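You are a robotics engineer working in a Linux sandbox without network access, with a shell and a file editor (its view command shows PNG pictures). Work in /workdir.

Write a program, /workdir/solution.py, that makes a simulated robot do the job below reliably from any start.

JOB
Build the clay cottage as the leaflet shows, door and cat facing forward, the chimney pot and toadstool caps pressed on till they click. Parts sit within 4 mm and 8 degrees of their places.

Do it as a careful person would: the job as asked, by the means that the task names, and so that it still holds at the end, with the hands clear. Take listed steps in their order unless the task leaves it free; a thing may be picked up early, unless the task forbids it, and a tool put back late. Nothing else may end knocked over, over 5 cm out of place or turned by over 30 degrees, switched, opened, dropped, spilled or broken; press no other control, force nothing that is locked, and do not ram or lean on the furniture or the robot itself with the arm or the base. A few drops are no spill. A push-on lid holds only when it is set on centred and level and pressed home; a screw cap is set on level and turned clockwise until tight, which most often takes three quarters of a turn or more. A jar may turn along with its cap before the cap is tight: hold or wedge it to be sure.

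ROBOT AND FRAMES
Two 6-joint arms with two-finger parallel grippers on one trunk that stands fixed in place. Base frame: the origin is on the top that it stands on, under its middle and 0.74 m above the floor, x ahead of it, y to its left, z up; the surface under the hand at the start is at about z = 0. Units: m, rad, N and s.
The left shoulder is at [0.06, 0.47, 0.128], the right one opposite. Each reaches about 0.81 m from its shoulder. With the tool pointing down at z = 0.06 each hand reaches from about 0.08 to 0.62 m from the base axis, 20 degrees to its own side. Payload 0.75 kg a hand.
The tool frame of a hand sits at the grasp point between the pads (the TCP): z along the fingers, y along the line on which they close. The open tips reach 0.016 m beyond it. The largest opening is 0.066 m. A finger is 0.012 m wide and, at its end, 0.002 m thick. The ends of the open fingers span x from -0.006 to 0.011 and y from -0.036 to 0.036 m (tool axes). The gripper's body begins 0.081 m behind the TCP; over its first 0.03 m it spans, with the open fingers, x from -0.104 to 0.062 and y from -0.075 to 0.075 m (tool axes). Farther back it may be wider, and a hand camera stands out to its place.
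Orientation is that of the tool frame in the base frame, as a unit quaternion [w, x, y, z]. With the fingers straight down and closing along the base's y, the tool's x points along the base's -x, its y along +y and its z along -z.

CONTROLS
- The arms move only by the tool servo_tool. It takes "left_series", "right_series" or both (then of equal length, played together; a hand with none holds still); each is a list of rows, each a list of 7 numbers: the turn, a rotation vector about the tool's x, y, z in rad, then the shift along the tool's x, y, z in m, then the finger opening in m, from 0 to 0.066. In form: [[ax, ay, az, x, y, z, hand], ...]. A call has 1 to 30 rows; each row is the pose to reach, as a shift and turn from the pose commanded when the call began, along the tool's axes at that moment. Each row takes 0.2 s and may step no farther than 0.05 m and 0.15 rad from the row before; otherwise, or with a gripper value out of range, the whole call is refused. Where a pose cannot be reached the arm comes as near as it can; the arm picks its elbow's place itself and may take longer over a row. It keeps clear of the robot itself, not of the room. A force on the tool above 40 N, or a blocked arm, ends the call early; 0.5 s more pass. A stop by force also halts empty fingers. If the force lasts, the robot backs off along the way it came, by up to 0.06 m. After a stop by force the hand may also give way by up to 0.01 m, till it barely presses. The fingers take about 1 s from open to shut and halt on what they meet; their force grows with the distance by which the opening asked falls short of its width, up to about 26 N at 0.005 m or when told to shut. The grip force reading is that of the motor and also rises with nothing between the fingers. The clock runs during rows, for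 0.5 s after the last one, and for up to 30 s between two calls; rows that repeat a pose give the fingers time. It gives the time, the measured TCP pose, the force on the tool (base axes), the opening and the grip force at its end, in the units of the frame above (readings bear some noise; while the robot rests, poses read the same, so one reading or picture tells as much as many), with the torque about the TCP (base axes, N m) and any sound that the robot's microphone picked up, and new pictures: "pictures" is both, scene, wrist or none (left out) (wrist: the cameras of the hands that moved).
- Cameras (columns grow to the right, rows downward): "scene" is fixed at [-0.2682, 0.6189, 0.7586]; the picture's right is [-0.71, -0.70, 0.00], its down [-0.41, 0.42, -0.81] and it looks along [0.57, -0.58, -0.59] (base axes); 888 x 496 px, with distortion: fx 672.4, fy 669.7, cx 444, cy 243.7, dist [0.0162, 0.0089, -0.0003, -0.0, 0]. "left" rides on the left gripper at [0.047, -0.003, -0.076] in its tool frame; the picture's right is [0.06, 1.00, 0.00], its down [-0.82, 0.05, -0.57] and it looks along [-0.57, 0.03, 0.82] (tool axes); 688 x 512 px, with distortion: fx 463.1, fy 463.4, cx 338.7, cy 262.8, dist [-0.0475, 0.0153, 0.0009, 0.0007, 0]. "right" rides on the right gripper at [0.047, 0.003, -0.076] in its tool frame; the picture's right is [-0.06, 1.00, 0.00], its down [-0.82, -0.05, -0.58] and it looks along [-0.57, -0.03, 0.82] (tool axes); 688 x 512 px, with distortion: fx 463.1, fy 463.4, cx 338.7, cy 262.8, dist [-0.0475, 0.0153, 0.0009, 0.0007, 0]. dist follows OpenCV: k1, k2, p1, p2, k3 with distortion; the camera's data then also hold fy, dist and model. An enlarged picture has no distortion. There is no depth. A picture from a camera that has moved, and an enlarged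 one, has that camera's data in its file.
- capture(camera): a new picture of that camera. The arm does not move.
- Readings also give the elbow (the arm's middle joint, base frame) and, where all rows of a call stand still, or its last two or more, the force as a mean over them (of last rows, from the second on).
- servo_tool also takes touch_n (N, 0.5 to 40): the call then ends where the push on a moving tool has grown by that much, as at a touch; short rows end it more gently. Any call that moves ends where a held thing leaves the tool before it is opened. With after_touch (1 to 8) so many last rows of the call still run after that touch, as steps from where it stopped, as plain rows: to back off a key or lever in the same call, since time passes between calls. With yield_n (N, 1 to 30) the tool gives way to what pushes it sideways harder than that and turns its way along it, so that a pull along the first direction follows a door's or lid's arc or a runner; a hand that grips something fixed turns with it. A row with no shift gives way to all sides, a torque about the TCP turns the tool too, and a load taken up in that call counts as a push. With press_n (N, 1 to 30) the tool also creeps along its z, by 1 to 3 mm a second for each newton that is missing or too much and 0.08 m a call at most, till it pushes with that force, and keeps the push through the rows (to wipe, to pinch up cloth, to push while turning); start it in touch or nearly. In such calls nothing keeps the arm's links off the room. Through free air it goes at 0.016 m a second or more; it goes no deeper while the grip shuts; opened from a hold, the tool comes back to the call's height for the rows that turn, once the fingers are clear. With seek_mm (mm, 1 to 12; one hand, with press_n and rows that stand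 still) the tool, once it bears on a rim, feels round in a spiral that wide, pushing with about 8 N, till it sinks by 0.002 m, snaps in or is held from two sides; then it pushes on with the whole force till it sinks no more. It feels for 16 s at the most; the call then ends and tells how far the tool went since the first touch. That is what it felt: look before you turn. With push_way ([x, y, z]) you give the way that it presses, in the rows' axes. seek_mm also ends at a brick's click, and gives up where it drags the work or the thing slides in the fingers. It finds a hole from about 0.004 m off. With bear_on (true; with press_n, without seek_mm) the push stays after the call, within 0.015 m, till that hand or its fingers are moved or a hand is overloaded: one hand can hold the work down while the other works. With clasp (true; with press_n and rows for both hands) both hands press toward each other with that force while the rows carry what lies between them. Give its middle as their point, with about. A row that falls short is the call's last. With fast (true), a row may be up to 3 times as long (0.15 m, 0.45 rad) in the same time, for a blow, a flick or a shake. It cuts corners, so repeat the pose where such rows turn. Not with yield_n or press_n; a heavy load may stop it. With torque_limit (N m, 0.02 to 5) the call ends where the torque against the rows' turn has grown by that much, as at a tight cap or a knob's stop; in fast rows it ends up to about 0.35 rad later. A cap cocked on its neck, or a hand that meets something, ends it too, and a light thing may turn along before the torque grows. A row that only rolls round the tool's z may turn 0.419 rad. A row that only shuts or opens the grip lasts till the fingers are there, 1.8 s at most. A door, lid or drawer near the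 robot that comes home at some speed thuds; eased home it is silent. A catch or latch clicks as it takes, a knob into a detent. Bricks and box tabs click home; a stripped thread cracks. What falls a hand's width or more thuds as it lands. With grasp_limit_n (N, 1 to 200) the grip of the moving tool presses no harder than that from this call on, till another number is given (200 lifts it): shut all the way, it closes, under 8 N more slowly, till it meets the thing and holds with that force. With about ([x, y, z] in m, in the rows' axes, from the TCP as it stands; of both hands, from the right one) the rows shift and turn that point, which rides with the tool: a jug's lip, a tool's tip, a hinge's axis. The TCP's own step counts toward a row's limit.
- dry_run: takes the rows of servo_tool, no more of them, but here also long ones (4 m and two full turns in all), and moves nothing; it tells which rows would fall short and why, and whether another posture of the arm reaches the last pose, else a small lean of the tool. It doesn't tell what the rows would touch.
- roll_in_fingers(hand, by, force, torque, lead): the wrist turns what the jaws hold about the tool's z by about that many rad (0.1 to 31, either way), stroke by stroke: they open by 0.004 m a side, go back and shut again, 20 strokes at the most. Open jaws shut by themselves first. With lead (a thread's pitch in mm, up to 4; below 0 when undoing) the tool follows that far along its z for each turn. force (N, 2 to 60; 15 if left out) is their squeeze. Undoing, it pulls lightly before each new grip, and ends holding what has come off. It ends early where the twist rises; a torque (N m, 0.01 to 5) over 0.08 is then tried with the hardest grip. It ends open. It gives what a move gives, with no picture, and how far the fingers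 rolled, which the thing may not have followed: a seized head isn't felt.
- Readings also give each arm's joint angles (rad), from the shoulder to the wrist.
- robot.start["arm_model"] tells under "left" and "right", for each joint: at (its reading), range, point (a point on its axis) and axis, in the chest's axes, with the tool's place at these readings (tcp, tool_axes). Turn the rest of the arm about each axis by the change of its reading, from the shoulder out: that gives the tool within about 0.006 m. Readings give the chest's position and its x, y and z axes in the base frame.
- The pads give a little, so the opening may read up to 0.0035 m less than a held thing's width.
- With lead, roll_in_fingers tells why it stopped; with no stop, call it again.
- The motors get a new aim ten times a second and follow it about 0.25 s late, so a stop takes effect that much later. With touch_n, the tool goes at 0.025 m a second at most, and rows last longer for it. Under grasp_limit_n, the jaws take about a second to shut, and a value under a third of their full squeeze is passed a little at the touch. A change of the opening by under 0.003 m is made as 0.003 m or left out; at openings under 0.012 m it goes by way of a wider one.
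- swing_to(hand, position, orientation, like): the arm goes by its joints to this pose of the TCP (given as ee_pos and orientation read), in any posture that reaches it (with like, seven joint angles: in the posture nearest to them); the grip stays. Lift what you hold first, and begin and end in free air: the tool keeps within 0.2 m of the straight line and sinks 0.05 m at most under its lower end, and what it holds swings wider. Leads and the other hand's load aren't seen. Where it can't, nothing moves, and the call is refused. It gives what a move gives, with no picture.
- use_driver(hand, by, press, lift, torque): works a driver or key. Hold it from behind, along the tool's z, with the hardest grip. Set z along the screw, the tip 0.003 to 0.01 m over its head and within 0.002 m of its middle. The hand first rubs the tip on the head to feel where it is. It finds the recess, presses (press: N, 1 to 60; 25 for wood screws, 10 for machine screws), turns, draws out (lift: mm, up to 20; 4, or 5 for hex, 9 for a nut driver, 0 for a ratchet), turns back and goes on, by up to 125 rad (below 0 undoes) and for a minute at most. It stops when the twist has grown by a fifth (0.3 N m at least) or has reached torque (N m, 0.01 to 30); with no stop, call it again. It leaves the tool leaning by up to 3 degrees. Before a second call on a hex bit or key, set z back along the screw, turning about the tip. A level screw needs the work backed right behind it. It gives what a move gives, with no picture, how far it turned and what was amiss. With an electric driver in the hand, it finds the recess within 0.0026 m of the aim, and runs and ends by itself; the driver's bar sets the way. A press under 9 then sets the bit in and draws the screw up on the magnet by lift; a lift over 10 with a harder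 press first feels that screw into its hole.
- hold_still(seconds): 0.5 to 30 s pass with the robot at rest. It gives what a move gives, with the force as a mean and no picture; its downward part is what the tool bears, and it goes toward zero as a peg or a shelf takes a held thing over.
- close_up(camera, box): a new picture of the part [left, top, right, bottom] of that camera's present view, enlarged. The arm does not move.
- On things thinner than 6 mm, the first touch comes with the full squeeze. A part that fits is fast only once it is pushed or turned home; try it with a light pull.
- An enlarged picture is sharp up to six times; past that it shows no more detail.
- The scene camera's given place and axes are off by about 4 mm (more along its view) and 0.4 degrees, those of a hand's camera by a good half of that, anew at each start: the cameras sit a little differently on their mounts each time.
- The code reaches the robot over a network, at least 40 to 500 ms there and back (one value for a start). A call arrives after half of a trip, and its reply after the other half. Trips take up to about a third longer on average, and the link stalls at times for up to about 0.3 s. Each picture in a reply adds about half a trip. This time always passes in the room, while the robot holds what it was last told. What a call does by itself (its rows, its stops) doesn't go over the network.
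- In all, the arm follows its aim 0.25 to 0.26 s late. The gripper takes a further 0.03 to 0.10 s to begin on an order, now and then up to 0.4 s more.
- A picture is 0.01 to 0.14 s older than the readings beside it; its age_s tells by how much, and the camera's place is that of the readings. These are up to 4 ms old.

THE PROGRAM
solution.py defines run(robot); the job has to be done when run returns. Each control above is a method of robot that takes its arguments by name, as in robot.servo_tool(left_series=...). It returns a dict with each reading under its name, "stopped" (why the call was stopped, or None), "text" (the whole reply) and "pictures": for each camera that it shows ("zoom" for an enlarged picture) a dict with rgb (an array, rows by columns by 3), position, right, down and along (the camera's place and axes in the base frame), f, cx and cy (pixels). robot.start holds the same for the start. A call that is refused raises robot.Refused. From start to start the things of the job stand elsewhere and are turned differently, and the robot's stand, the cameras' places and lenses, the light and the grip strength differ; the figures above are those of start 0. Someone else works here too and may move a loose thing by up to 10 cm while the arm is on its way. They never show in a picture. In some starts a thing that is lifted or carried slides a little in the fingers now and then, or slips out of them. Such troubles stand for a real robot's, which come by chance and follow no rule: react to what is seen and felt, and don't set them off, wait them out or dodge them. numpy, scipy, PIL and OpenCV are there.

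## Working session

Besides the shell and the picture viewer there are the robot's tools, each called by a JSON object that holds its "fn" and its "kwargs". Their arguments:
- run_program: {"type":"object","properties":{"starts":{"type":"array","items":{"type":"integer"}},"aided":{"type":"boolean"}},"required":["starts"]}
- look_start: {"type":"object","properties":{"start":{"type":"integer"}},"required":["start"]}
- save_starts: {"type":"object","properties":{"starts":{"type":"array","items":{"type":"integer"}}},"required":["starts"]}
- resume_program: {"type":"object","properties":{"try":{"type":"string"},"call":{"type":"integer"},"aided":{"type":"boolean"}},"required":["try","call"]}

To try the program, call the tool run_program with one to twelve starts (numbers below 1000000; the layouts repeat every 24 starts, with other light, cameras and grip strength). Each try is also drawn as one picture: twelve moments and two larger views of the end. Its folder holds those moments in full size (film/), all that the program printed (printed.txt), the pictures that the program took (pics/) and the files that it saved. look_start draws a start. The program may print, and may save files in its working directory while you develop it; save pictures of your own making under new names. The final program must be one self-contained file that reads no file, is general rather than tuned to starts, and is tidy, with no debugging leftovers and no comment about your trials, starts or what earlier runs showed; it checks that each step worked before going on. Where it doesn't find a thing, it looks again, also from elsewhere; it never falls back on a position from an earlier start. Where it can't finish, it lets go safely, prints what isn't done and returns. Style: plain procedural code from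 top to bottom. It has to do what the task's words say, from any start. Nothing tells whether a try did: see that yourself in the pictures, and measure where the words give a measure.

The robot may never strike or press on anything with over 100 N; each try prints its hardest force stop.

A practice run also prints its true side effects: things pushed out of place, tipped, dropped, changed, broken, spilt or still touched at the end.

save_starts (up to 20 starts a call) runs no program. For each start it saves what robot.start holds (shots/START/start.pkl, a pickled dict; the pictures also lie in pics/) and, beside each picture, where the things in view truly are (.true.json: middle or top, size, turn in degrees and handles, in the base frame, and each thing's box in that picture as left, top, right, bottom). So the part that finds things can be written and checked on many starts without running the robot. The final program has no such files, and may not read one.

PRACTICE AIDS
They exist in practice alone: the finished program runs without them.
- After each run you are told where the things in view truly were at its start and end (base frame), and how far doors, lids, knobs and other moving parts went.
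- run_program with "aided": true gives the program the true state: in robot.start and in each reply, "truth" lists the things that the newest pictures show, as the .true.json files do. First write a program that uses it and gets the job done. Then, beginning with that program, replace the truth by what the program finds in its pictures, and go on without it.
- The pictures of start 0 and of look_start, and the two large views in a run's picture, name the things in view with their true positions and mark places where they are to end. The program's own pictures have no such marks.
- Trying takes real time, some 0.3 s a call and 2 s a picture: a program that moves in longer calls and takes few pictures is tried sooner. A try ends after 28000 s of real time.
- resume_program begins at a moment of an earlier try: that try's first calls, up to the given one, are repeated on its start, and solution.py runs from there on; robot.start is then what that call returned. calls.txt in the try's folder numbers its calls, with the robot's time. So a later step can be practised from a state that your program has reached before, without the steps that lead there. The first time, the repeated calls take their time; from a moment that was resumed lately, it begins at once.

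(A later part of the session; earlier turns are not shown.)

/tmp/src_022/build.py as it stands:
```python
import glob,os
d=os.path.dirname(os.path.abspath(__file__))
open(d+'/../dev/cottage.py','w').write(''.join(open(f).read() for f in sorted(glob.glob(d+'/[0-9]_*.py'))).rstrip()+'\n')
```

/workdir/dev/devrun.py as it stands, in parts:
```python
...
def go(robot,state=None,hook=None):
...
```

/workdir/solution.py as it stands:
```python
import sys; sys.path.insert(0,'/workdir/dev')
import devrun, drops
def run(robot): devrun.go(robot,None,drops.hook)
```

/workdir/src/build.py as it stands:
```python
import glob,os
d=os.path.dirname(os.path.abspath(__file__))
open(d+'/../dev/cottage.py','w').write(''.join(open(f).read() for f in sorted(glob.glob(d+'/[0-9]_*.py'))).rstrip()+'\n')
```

```bash
cd /workdir; cp solution.py dev/stub_drops.py; cat > dev/stub.py <<'E'
import sys; sys.path.insert(0,'/workdir/dev')
import devrun
def run(robot): devrun.go(robot)
E
python3 src/build.py; cp dev/cottage.py solution.py; cat dev/devrun.py; cat dev/brief.sh; df -h /workdir | tail -1
```

```text
import os; os.environ['OMP_NUM_THREADS']=os.environ['OPENBLAS_NUM_THREADS']='1'
import sys; sys.path.insert(0,'/workdir/dev')
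from tools import *
cv2.setNumThreads(1)
def go(robot,state=None,hook=None):
    R=Log(robot); B=[]; survey0=C.survey
    def sv(b):
        B.append(b)
        if state:
            old=resume(robot,state); b.arms,b.things=old.arms,old.things; R.base=old.robot.base; note(b,robot.start)
        C.survey=survey0; instrument(b)
        if hook: hook(b)
        if not state: C.survey(b)
    C.survey=sv
    if state: na=C.new_arm; C.new_arm=lambda side,start: Record(side=side,offsets=np.zeros(6))
    try: C.run(R)
    finally:
        flush(B[0]); pickle.dump(R.calls,open('calls.pkl','wb')); print('calls',len(R.calls),'clock',R.last['clock'])
#!/bin/bash
# brief.sh RUN : short account of each try
for d in /workdir/runs/$1_start*; do echo "== $(basename $d) picks $(grep -c '^  pick' $d/log.txt) seeks $(grep -c SEEK $d/log.txt) misfits $(grep -c 'lower False' $d/log.txt) last: $(grep BRING $d/log.txt | tail -1)"; grep "TROUBLE\|^  find" $d/log.txt | sed 's/ TROUBLE //; s/the //g' | tr '\n' ';' | cut -c1-${2:-500}; echo; grep -v "^Trying\|^inspect" $d/printed.txt | tail -3 | cut -c1-300; done
/dev/vda        252G   16G   66G  20% /
```

{"fn": "run_program", "kwargs": {"starts": [48,49,50,51,52,53,54,55]}}

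```text
start 48: the program ran to its end; ended at 1221 s after 715 calls; force stops 0; side effects: none; picture: runs/032_start48/film.png
truly, at the start (base frame, m): cottage lawn middle [0.162, -0.131, 0.008], turned 13.0 degrees; battery tea light middle [0.14, 0.02, 0.018], turned 72.0 degrees; blue door wall middle [0.215, 0.004, 0.039], turned 0.0 degrees; window wall middle [0.215, 0.039, 0.039], turned 0.0 degrees; window wall middle [0.215, 0.073, 0.039], turned 0.0 degrees; window wall middle [0.215, 0.107, 0.039], turned 0.0 degrees; corner log middle [0.196, -0.346, 0.039], turned -90.0 degrees; corner log middle [0.196, -0.39, 0.039], turned -90.0 degrees; corner log middle [0.244, -0.346, 0.039], turned -90.0 degrees; corner log middle [0.244, -0.39, 0.039], turned -90.0 degrees; cottage roof middle [0.383, 0.071, 0.028], turned -69.0 degrees; toadstool stem middle [0.392, -0.391, 0.023], turned 164.0 degrees; toadstool stem middle [0.221, -0.26, 0.023], turned 39.0 degrees; picket fence middle [0.215, 0.175, 0.024], turned 0.0 degrees; picket fence middle [0.215, 0.141, 0.024], turned 0.0 degrees; cat figure middle [0.329, -0.238, 0.026], turned 105.0 degrees
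truly, at the end (base frame, m): cottage lawn middle [0.162, -0.131, 0.008], turned 13.0 degrees; window wall middle [0.099, -0.131, 0.039], turned -77.0 degrees; window wall middle [0.169, -0.114, 0.039], turned -77.0 degrees; corner log middle [0.091, -0.096, 0.039], turned -32.0 degrees; corner log middle [0.107, -0.166, 0.039], turned -62.0 degrees; corner log middle [0.161, -0.079, 0.039], turned -63.0 degrees; corner log middle [0.177, -0.149, 0.039], turned -121.0 degrees; cottage roof middle [0.134, -0.124, 0.094], turned 13.0 degrees; toadstool stem middle [0.231, -0.111, 0.028], turned 64.0 degrees; picket fence middle [0.192, -0.188, 0.024], turned 13.0 degrees; picket fence middle [0.111, -0.207, 0.024], turned 13.0 degrees; cat figure middle [0.24, -0.165, 0.031], turned 13.0 degrees; chimney pot middle [0.162, -0.086, 0.12], turned 28.0 degrees; toadstool cap middle [0.209, -0.069, 0.052], turned -98.0 degrees; toadstool cap middle [0.231, -0.111, 0.052], turned -173.0 degrees; orange t-shirt middle [0.288, 0.535, 0.022], its own corners (two of the hem, then the upper outer ends) [[0.338, 0.559, 0.003], [0.284, 0.529, 0.002], [0.256, 0.597, 0.001], [0.332, 0.42, 0.002]], the middle of its top edge [0.243, 0.5, 0.002], 22% lying open
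Trying again, because the door may have slid in the fingers
The cottage is built.

start 49: the program ran to its end; ended at 1281 s after 777 calls; force stops 0; side effects: none; picture: runs/032_start49/film.png
truly, at the start (base frame, m): cottage lawn middle [0.335, -0.112, 0.008], turned -101.0 degrees; battery tea light middle [0.099, 0.131, 0.018], turned 47.0 degrees; blue door wall middle [0.215, 0.054, 0.039], turned 0.0 degrees; window wall middle [0.215, 0.089, 0.039], turned 0.0 degrees; window wall middle [0.215, 0.123, 0.039], turned 0.0 degrees; window wall middle [0.215, 0.157, 0.039], turned 0.0 degrees; corner log middle [0.196, -0.296, 0.039], turned -90.0 degrees; corner log middle [0.196, -0.34, 0.039], turned -90.0 degrees; corner log middle [0.244, -0.296, 0.039], turned -90.0 degrees; corner log middle [0.244, -0.34, 0.039], turned -90.0 degrees; cottage roof middle [0.35, 0.252, 0.028], turned 146.0 degrees; toadstool stem middle [0.329, -0.249, 0.023], turned 116.0 degrees; toadstool stem middle [0.256, -0.444, 0.023], turned -103.0 degrees; picket fence middle [0.215, 0.225, 0.024], turned 0.0 degrees; picket fence middle [0.215, 0.191, 0.024], turned 0.0 degrees; cat figure middle [0.021, -0.147, 0.026], turned 128.0 degrees
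truly, at the end (base frame, m): cottage lawn middle [0.335, -0.112, 0.008], turned -101.0 degrees; blue door wall middle [0.318, -0.083, 0.039], turned -101.0 degrees; window wall middle [0.361, -0.055, 0.039], turned -11.0 degrees; corner log middle [0.396, -0.063, 0.039], turned -26.0 degrees; corner log middle [0.325, -0.049, 0.039], turned -146.0 degrees; corner log middle [0.312, -0.119, 0.039], turned -131.0 degrees; cottage roof middle [0.355, -0.091, 0.094], turned -101.0 degrees; toadstool stem middle [0.325, -0.184, 0.028], turned -102.0 degrees; picket fence middle [0.271, -0.116, 0.024], turned 79.0 degrees; picket fence middle [0.286, -0.036, 0.024], turned -101.0 degrees; cat figure middle [0.272, -0.17, 0.031], turned -100.0 degrees; chimney pot middle [0.378, -0.132, 0.12], turned -71.0 degrees; toadstool cap middle [0.325, -0.184, 0.052], turned 95.0 degrees; orange t-shirt middle [0.288, 0.585, 0.022], its own corners (two of the hem, then the upper outer ends) [[0.338, 0.609, 0.003], [0.284, 0.579, 0.002], [0.255, 0.647, 0.001], [0.332, 0.47, 0.002]], the middle of its top edge [0.243, 0.55, 0.002], 22% lying open; button box middle [0.275, -0.651, 0.014], turned -85.0 degrees; magnet box middle [0.18, -0.651, 0.015], turned -94.0 degrees
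Trying again, because the roof is not where it was
The cottage is built.

start 50: the program ran to its end; ended at 1295 s after 778 calls; force stops 0; side effects: none; picture: runs/032_start50/film.png
truly, at the start (base frame, m): cottage lawn middle [0.267, -0.117, 0.008], turned -86.0 degrees; battery tea light middle [0.349, 0.201, 0.018], turned 86.0 degrees; blue door wall middle [0.215, 0.054, 0.039], turned 0.0 degrees; window wall middle [0.215, 0.089, 0.039], turned 0.0 degrees; window wall middle [0.215, 0.123, 0.039], turned 0.0 degrees; window wall middle [0.215, 0.157, 0.039], turned 0.0 degrees; corner log middle [0.196, -0.296, 0.039], turned -90.0 degrees; corner log middle [0.196, -0.34, 0.039], turned -90.0 degrees; corner log middle [0.244, -0.296, 0.039], turned -90.0 degrees; corner log middle [0.244, -0.34, 0.039], turned -90.0 degrees; cottage roof middle [0.355, 0.062, 0.028], turned -78.0 degrees; toadstool stem middle [-0.01, -0.246, 0.023], turned 115.0 degrees; toadstool stem middle [0.406, -0.224, 0.023], turned -111.0 degrees; picket fence middle [0.215, 0.225, 0.024], turned 0.0 degrees; picket fence middle [0.215, 0.191, 0.024], turned 0.0 degrees; cat figure middle [0.331, -0.32, 0.026], turned -19.0 degrees
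truly, at the end (base frame, m): cottage lawn middle [0.267, -0.117, 0.008], turned -86.0 degrees; blue door wall middle [0.243, -0.093, 0.039], turned -86.0 degrees; window wall middle [0.316, -0.089, 0.039], turned -86.0 degrees; window wall middle [0.278, -0.055, 0.039], turned 4.0 degrees; corner log middle [0.314, -0.053, 0.039], turned -41.0 degrees; corner log middle [0.246, -0.13, 0.039], turned -116.0 degrees; cottage roof middle [0.28, -0.091, 0.094], turned -86.0 degrees; picket fence middle [0.206, -0.137, 0.024], turned -87.0 degrees; picket fence middle [0.201, -0.055, 0.024], turned -86.0 degrees; cat figure middle [0.22, -0.188, 0.031], turned -86.0 degrees; chimney pot middle [0.312, -0.125, 0.12], turned 83.0 degrees; toadstool cap middle [0.276, -0.189, 0.052], turned -45.0 degrees; toadstool cap middle [0.32, -0.173, 0.052], turned 162.0 degrees; orange t-shirt middle [0.288, 0.585, 0.022], its own corners (two of the hem, then the upper outer ends) [[0.338, 0.608, 0.003], [0.284, 0.579, 0.002], [0.256, 0.647, 0.001], [0.332, 0.47, 0.002]], the middle of its top edge [0.243, 0.55, 0.002], 22% lying open; button box middle [0.275, -0.651, 0.014], turned -85.0 degrees; magnet box middle [0.18, -0.651, 0.015], turned -94.0 degrees
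Trying again, because the fence may have slid in the fingers
The cottage is built.

start 51: the program ran to its end; ended at 1437 s after 786 calls; force stops 0; side effects: none; picture: runs/032_start51/film.png
truly, at the start (base frame, m): cottage lawn middle [0.295, -0.11, 0.008], turned -7.0 degrees; battery tea light middle [0.424, 0.264, 0.018], turned 67.0 degrees; blue door wall middle [0.265, 0.054, 0.039], turned 0.0 degrees; window wall middle [0.265, 0.089, 0.039], turned 0.0 degrees; window wall middle [0.265, 0.123, 0.039], turned 0.0 degrees; window wall middle [0.265, 0.157, 0.039], turned 0.0 degrees; corner log middle [0.246, -0.296, 0.039], turned -90.0 degrees; corner log middle [0.246, -0.34, 0.039], turned -90.0 degrees; corner log middle [0.294, -0.296, 0.039], turned -90.0 degrees; corner log middle [0.294, -0.34, 0.039], turned -90.0 degrees; cottage roof middle [0.38, 0.072, 0.028], turned -100.0 degrees; toadstool stem middle [0.446, -0.393, 0.023], turned 143.0 degrees; toadstool stem middle [0.355, -0.256, 0.023], turned -140.0 degrees; picket fence middle [0.265, 0.225, 0.024], turned 0.0 degrees; picket fence middle [0.265, 0.191, 0.024], turned 0.0 degrees; cat figure middle [0.061, -0.252, 0.026], turned -126.0 degrees
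truly, at the end (base frame, m): cottage lawn middle [0.295, -0.11, 0.008], turned -7.0 degrees; battery tea light middle [0.272, -0.092, 0.023], turned 11.0 degrees; blue door wall middle [0.267, -0.13, 0.039], turned -7.0 degrees; window wall middle [0.276, -0.055, 0.039], turned -7.0 degrees; window wall middle [0.307, -0.096, 0.039], turned -97.0 degrees; corner log middle [0.241, -0.051, 0.039], turned -52.0 degrees; corner log middle [0.312, -0.061, 0.039], turned -84.0 degrees; cottage roof middle [0.271, -0.091, 0.094], turned -7.0 degrees; toadstool stem middle [0.36, -0.068, 0.028], turned -148.0 degrees; toadstool stem middle [0.366, -0.115, 0.028], turned -106.0 degrees; picket fence middle [0.302, -0.173, 0.024], turned -7.0 degrees; cat figure middle [0.356, -0.168, 0.031], turned -7.0 degrees; chimney pot middle [0.31, -0.066, 0.12], turned 64.0 degrees; toadstool cap middle [0.366, -0.115, 0.052], turned 154.0 degrees; toadstool cap middle [0.36, -0.068, 0.052], turned 11.0 degrees; orange t-shirt middle [0.338, 0.585, 0.022], its own corners (two of the hem, then the upper outer ends) [[0.388, 0.608, 0.003], [0.334, 0.579, 0.002], [0.306, 0.647, 0.001], [0.382, 0.47, 0.002]], the middle of its top edge [0.293, 0.55, 0.002], 22% lying open
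Trying again, because the door may have slid in the fingers
Trying again, because the wall may have slid in the fingers
Trying again, because the roof is not where it was
The cottage is built.

start 52: the program ran to its end; ended at 1602 s after 793 calls; force stops 0; side effects: none; picture: runs/032_start52/film.png
truly, at the start (base frame, m): cottage lawn middle [0.31, -0.127, 0.008], turned -74.0 degrees; battery tea light middle [0.032, 0.167, 0.018], turned 60.0 degrees; blue door wall middle [0.215, 0.054, 0.039], turned 0.0 degrees; window wall middle [0.215, 0.089, 0.039], turned 0.0 degrees; window wall middle [0.215, 0.123, 0.039], turned 0.0 degrees; window wall middle [0.215, 0.157, 0.039], turned 0.0 degrees; corner log middle [0.196, -0.296, 0.039], turned -90.0 degrees; corner log middle [0.196, -0.34, 0.039], turned -90.0 degrees; corner log middle [0.244, -0.296, 0.039], turned -90.0 degrees; corner log middle [0.244, -0.34, 0.039], turned -90.0 degrees; cottage roof middle [0.472, 0.22, 0.028], turned 151.0 degrees; toadstool stem middle [0.354, -0.412, 0.023], turned -175.0 degrees; toadstool stem middle [0.381, -0.276, 0.023], turned 43.0 degrees; picket fence middle [0.215, 0.225, 0.024], turned 0.0 degrees; picket fence middle [0.215, 0.191, 0.024], turned 0.0 degrees; cat figure middle [0.164, -0.187, 0.026], turned -27.0 degrees
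truly, at the end (base frame, m): cottage lawn middle [0.31, -0.127, 0.008], turned -74.0 degrees; battery tea light middle [0.318, -0.099, 0.023], turned 6.0 degrees; blue door wall middle [0.282, -0.11, 0.039], turned -74.0 degrees; window wall middle [0.307, -0.064, 0.039], turned 16.0 degrees; window wall middle [0.327, -0.134, 0.039], turned 16.0 degrees; corner log middle [0.342, -0.055, 0.039], turned -30.0 degrees; corner log middle [0.273, -0.075, 0.039], turned -119.0 degrees; corner log middle [0.293, -0.144, 0.039], turned -105.0 degrees; cottage roof middle [0.318, -0.1, 0.094], turned -74.0 degrees; picket fence middle [0.255, -0.16, 0.024], turned -74.0 degrees; picket fence middle [0.232, -0.081, 0.024], turned -74.0 degrees; cat figure middle [0.28, -0.207, 0.031], turned -74.0 degrees; chimney pot middle [0.356, -0.127, 0.12], turned -72.0 degrees; toadstool cap middle [0.334, -0.196, 0.052], turned -1.0 degrees; orange t-shirt middle [0.288, 0.585, 0.022], its own corners (two of the hem, then the upper outer ends) [[0.338, 0.608, 0.003], [0.284, 0.579, 0.002], [0.256, 0.647, 0.001], [0.332, 0.47, 0.002]], the middle of its top edge [0.243, 0.55, 0.002], 22% lying open; button box middle [0.275, -0.651, 0.014], turned -85.0 degrees
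Trying again, because the pot may have slid in the fingers
The cottage is built.

start 53: the program ran to its end; ended at 1304 s after 734 calls; force stops 0; side effects: none; picture: runs/032_start53/film.png
truly, at the start (base frame, m): cottage lawn middle [0.178, -0.155, 0.008], turned 180.0 degrees; battery tea light middle [0.061, 0.07, 0.018], turned 24.0 degrees; blue door wall middle [0.215, 0.054, 0.039], turned 0.0 degrees; window wall middle [0.215, 0.089, 0.039], turned 0.0 degrees; window wall middle [0.215, 0.123, 0.039], turned 0.0 degrees; window wall middle [0.215, 0.157, 0.039], turned 0.0 degrees; corner log middle [0.196, -0.296, 0.039], turned -90.0 degrees; corner log middle [0.196, -0.34, 0.039], turned -90.0 degrees; corner log middle [0.244, -0.296, 0.039], turned -90.0 degrees; corner log middle [0.244, -0.34, 0.039], turned -90.0 degrees; cottage roof middle [0.357, 0.111, 0.028], turned 50.0 degrees; toadstool stem middle [0.305, -0.242, 0.023], turned -93.0 degrees; toadstool stem middle [0.143, -0.269, 0.023], turned -105.0 degrees; picket fence middle [0.215, 0.225, 0.024], turned 0.0 degrees; picket fence middle [0.215, 0.191, 0.024], turned 0.0 degrees; cat figure middle [0.295, -0.308, 0.026], turned 174.0 degrees
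truly, at the end (base frame, m): cottage lawn middle [0.178, -0.155, 0.008], turned 180.0 degrees; blue door wall middle [0.204, -0.133, 0.039], turned 180.0 degrees; window wall middle [0.203, -0.206, 0.039], turned 0.0 degrees; window wall middle [0.167, -0.17, 0.039], turned -90.0 degrees; corner log middle [0.24, -0.134, 0.039], turned -120.0 degrees; corner log middle [0.167, -0.206, 0.039], turned -48.0 degrees; corner log middle [0.167, -0.134, 0.039], turned -120.0 degrees; cottage roof middle [0.203, -0.17, 0.094], turned 180.0 degrees; toadstool stem middle [0.118, -0.205, 0.028], turned 114.0 degrees; toadstool stem middle [0.106, -0.159, 0.028], turned -137.0 degrees; picket fence middle [0.162, -0.093, 0.024], turned 0.0 degrees; picket fence middle [0.244, -0.093, 0.024], turned 0.0 degrees; cat figure middle [0.111, -0.105, 0.031], turned -180.0 degrees; chimney pot middle [0.167, -0.2, 0.12], turned -39.0 degrees; toadstool cap middle [0.106, -0.159, 0.052], turned 82.0 degrees; toadstool cap middle [0.118, -0.205, 0.052], turned -106.0 degrees
The cottage is built.

start 54: the program ran to its end; ended at 1371 s after 830 calls; force stops 0; side effects: none; picture: runs/032_start54/film.png
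truly, at the start (base frame, m): cottage lawn middle [0.345, -0.124, 0.008], turned -82.0 degrees; battery tea light middle [0.113, -0.049, 0.018], turned -54.0 degrees; blue door wall middle [0.215, 0.054, 0.039], turned 0.0 degrees; window wall middle [0.215, 0.089, 0.039], turned 0.0 degrees; window wall middle [0.215, 0.123, 0.039], turned 0.0 degrees; window wall middle [0.215, 0.157, 0.039], turned 0.0 degrees; corner log middle [0.196, -0.296, 0.039], turned -90.0 degrees; corner log middle [0.196, -0.34, 0.039], turned -90.0 degrees; corner log middle [0.244, -0.296, 0.039], turned -90.0 degrees; corner log middle [0.244, -0.34, 0.039], turned -90.0 degrees; cottage roof middle [0.371, 0.178, 0.028], turned -114.0 degrees; toadstool stem middle [0.337, -0.29, 0.023], turned -32.0 degrees; toadstool stem middle [0.393, -0.428, 0.023], turned 117.0 degrees; picket fence middle [0.215, 0.225, 0.024], turned 0.0 degrees; picket fence middle [0.215, 0.191, 0.024], turned 0.0 degrees; cat figure middle [0.283, -0.466, 0.026], turned 45.0 degrees
truly, at the end (base frame, m): cottage lawn middle [0.345, -0.123, 0.008], turned -82.0 degrees; blue door wall middle [0.32, -0.101, 0.039], turned -83.0 degrees; window wall middle [0.352, -0.061, 0.039], turned 8.0 degrees; corner log middle [0.388, -0.056, 0.039], turned -52.0 degrees; corner log middle [0.316, -0.066, 0.039], turned -110.0 degrees; corner log middle [0.326, -0.138, 0.039], turned -93.0 degrees; cottage roof middle [0.357, -0.095, 0.094], turned -82.0 degrees; picket fence middle [0.286, -0.148, 0.024], turned -82.0 degrees; picket fence middle [0.275, -0.067, 0.024], turned -82.0 degrees; cat figure middle [0.304, -0.198, 0.031], turned -82.0 degrees; chimney pot middle [0.392, -0.127, 0.12], turned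 101.0 degrees; toadstool cap middle [0.359, -0.194, 0.052], turned -55.0 degrees; button box middle [0.275, -0.651, 0.014], turned -85.0 degrees; magnet box middle [0.18, -0.651, 0.015], turned -94.0 degrees; address label middle [0.42, -0.706, 0.075], turned -90.0 degrees; label feeder middle [0.446, -0.706, 0.038], turned -90.0 degrees
Trying again, because the door may have slid in the fingers
The cottage is built.

start 55: the program ran to its end; ended at 1233 s after 770 calls; force stops 0; side effects: none; picture: runs/032_start55/film.png
truly, at the start (base frame, m): cottage lawn middle [0.286, -0.109, 0.008], turned -89.0 degrees; battery tea light middle [0.493, 0.159, 0.018], turned 115.0 degrees; blue door wall middle [0.265, 0.054, 0.039], turned 0.0 degrees; window wall middle [0.265, 0.089, 0.039], turned 0.0 degrees; window wall middle [0.265, 0.123, 0.039], turned 0.0 degrees; window wall middle [0.265, 0.157, 0.039], turned 0.0 degrees; corner log middle [0.246, -0.296, 0.039], turned -90.0 degrees; corner log middle [0.246, -0.34, 0.039], turned -90.0 degrees; corner log middle [0.294, -0.296, 0.039], turned -90.0 degrees; corner log middle [0.294, -0.34, 0.039], turned -90.0 degrees; cottage roof middle [0.387, 0.089, 0.028], turned -83.0 degrees; toadstool stem middle [0.325, -0.444, 0.023], turned -18.0 degrees; toadstool stem middle [0.429, -0.263, 0.023], turned 114.0 degrees; picket fence middle [0.265, 0.225, 0.024], turned 0.0 degrees; picket fence middle [0.265, 0.191, 0.024], turned 0.0 degrees; cat figure middle [0.44, -0.097, 0.026], turned -175.0 degrees
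truly, at the end (base frame, m): cottage lawn middle [0.286, -0.108, 0.008], turned -89.0 degrees; battery tea light middle [0.302, -0.084, 0.023], turned 121.0 degrees; blue door wall middle [0.262, -0.084, 0.039], turned -89.0 degrees; window wall middle [0.337, -0.082, 0.039], turned -89.0 degrees; window wall middle [0.299, -0.047, 0.039], turned 1.0 degrees; window wall middle [0.301, -0.119, 0.039], turned 1.0 degrees; corner log middle [0.336, -0.046, 0.039], turned -43.0 degrees; corner log middle [0.264, -0.048, 0.039], turned -130.0 degrees; corner log middle [0.265, -0.12, 0.039], turned -123.0 degrees; cottage roof middle [0.301, -0.084, 0.094], turned -89.0 degrees; picket fence middle [0.224, -0.125, 0.024], turned -89.0 degrees; picket fence middle [0.223, -0.044, 0.024], turned -89.0 degrees; cat figure middle [0.237, -0.177, 0.031], turned -89.0 degrees; chimney pot middle [0.332, -0.119, 0.12], turned -76.0 degrees; toadstool cap middle [0.291, -0.18, 0.052], turned -118.0 degrees; toadstool cap middle [0.337, -0.167, 0.052], turned 133.0 degrees
Trying again, because the pot may have slid in the fingers
The cottage is built.
```

```bash
cd /workdir; cp dev/cottage.py dev/cottage_032.py; ls runs/032_start48 runs/032_start48/film; ls runs/032_start48/pics | tail -5; ls dev
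```

```text
runs/032_start48:
calls.txt
film
film.png
pics
printed.txt
solution.py

runs/032_start48/film:
00_0s.png
01_35s.png
02_98s.png
03_155s.png
04_216s.png
05_300s.png
06_414s.png
07_567s.png
08_744s.png
09_917s.png
10_1071s.png
11_1221s.png
767_right.png
770_right.json
770_right.png
772_right.json
772_right.png
__pycache__
brief.sh
cal.py
cottage.py
cottage_032.py
devrun.py
dropdata.py
drops.py
dry.py
ed.py
fall.py
fall_algo.py
fingerfit.py
kin.py
lag.py
lag2.py
lawnfit.py
loc.py
obs.py
part.py
refind.py
refuse.py
s.py
self.pkl
self2.pkl
shape.py
side.py
story.sh
stub.py
stub_drops.py
surv.py
tools.py
trk.py
vis.py
way.py
why.py
```

View /workdir/runs/032_start48/film.png

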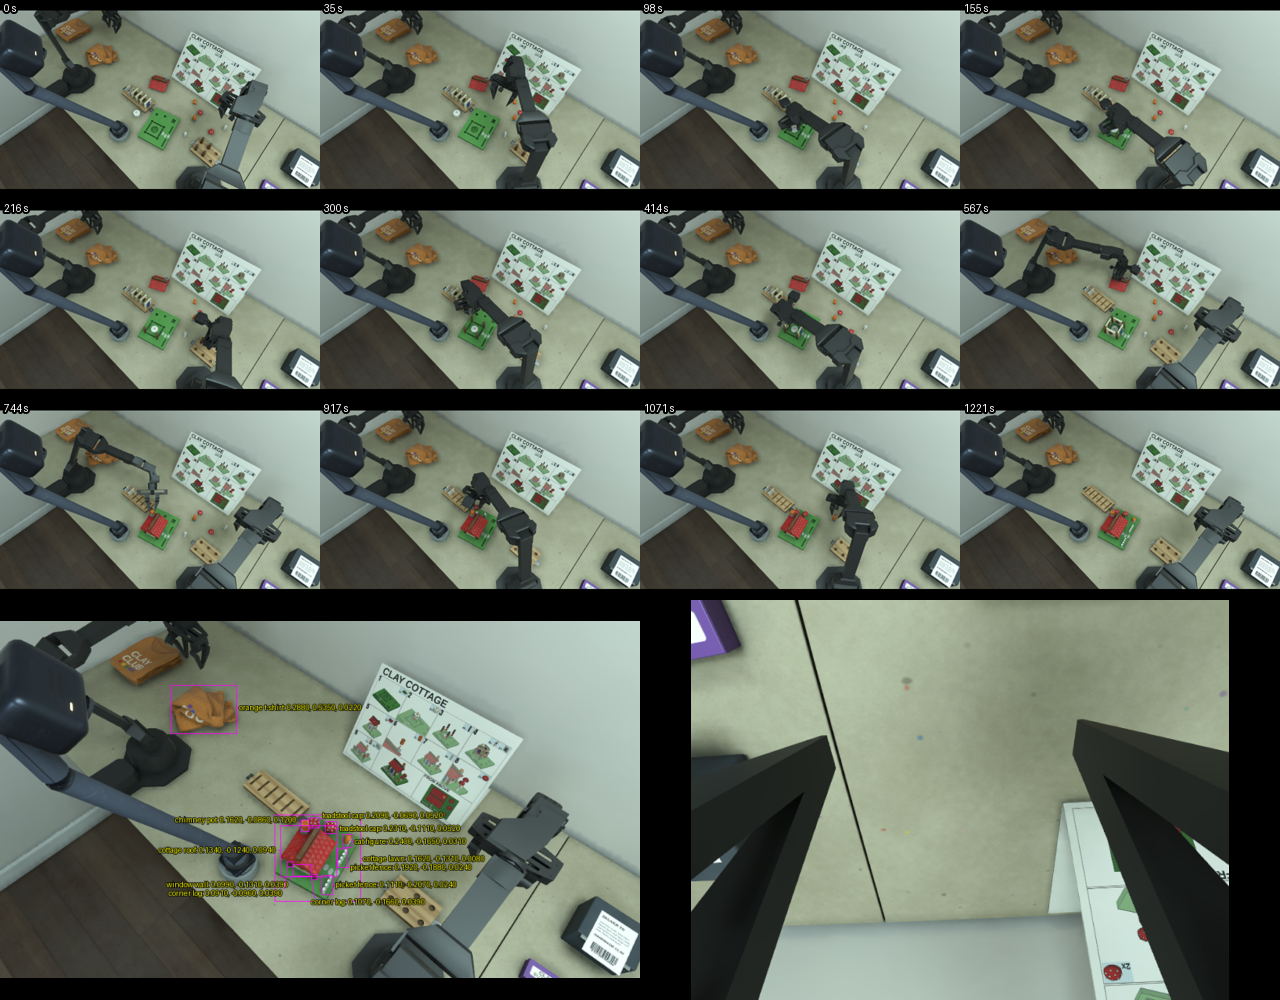

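```bash
cd /workdir; cat > dev/unused.py <<'E'
import ast,re,collections
src=open('/workdir/dev/cottage.py').read(); t=ast.parse(src)
names=collections.Counter(n.id for n in ast.walk(t) if isinstance(n,ast.Name) and isinstance(n.ctx,ast.Load))
attrs=collections.Counter(n.attr for n in ast.walk(t) if isinstance(n,ast.Attribute) and isinstance(n.ctx,ast.Load))
for n in t.body:
    if isinstance(n,(ast.FunctionDef,ast.ClassDef)) and not names[n.name]: print('unused def',n.name)
    if isinstance(n,ast.Assign):
        for x in ast.walk(n.targets[0]):
            if isinstance(x,ast.Name) and not names[x.id]: print('unused const',x.id)
    if isinstance(n,(ast.Import,ast.ImportFrom)):
        for a in n.names:
            if not names[a.asname or a.name]: print('unused import',a.name)
calls=collections.defaultdict(list)
for n in ast.walk(t):
    if isinstance(n,ast.Call) and isinstance(n.func,ast.Name): calls[n.func.id].append(n)
for f in ast.walk(t):
    if isinstance(f,ast.FunctionDef):
        loads={n.id for n in ast.walk(f) if isinstance(n,ast.Name) and isinstance(n.ctx,ast.Load)}
        for a in f.args.args:
            if a.arg not in loads: print('unused arg',f.name,a.arg)
        for n in ast.walk(f):
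            if isinstance(n,ast.Name) and isinstance(n.ctx,ast.Store) and n.id not in loads and n.id!='_': print('unused local',f.name,n.id)
        k=len(f.args.args)-len(f.args.defaults)
        for i,a in enumerate(f.args.args[k:],k):
            used=[len(c.args)>i or any(kw.arg==a.arg for kw in c.keywords) or any(isinstance(x,ast.Starred) for x in c.args) for c in calls[f.name]]
            if used and not any(used): print('default never overridden',f.name,a.arg)
            if used and all(used): print('default never used',f.name,a.arg)
for c in calls['Record']:
    for kw in c.keywords:
        if kw.arg and not attrs[kw.arg]: print('unused field',kw.arg,c.lineno)
for n in ast.walk(t):
    if isinstance(n,ast.Attribute) and isinstance(n.ctx,ast.Store) and not attrs[n.attr]: print('attr never read',n.attr,n.lineno)
print('longest',max(map(len,src.splitlines())), 'over 140:',sum(len(l)>140 for l in src.splitlines()), 'over 120:',sum(len(l)>120 for l in src.splitlines()))
E
python3 dev/unused.py; cat dev/ed.py
```

```text
unused def run
default never overridden rod bevel
default never used outline spacing
default never overridden search fallen
unused local measure_load local
default never overridden facets count
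default never used stance_cost leeway
default never used best_stance leeway
default never used plan_step avoid
default never used look_at distance
default never overridden section flare
unused field stray 508
longest 165 over 140: 20 over 120: 98
def sub(path,a,b,cnt=1):
    path='/workdir/src/'+[f for f in __import__('os').listdir('/workdir/src') if f.startswith(str(path))][0]
    s=open(path).read(); assert a in s,(path,a); open(path,'w').write(s.replace(a,b,cnt))
def redef(path,name,text):
    import re
    path='/workdir/src/'+[f for f in __import__('os').listdir('/workdir/src') if f.startswith(str(path))][0]
    s=open(path).read(); a=s.index('def '+name+'('); m=re.search(r'\n\n\n(?=\S)|\n*\Z',s[a:]); 
    open(path,'w').write(s[:a]+text.strip('\n')+s[a+m.start():])
```

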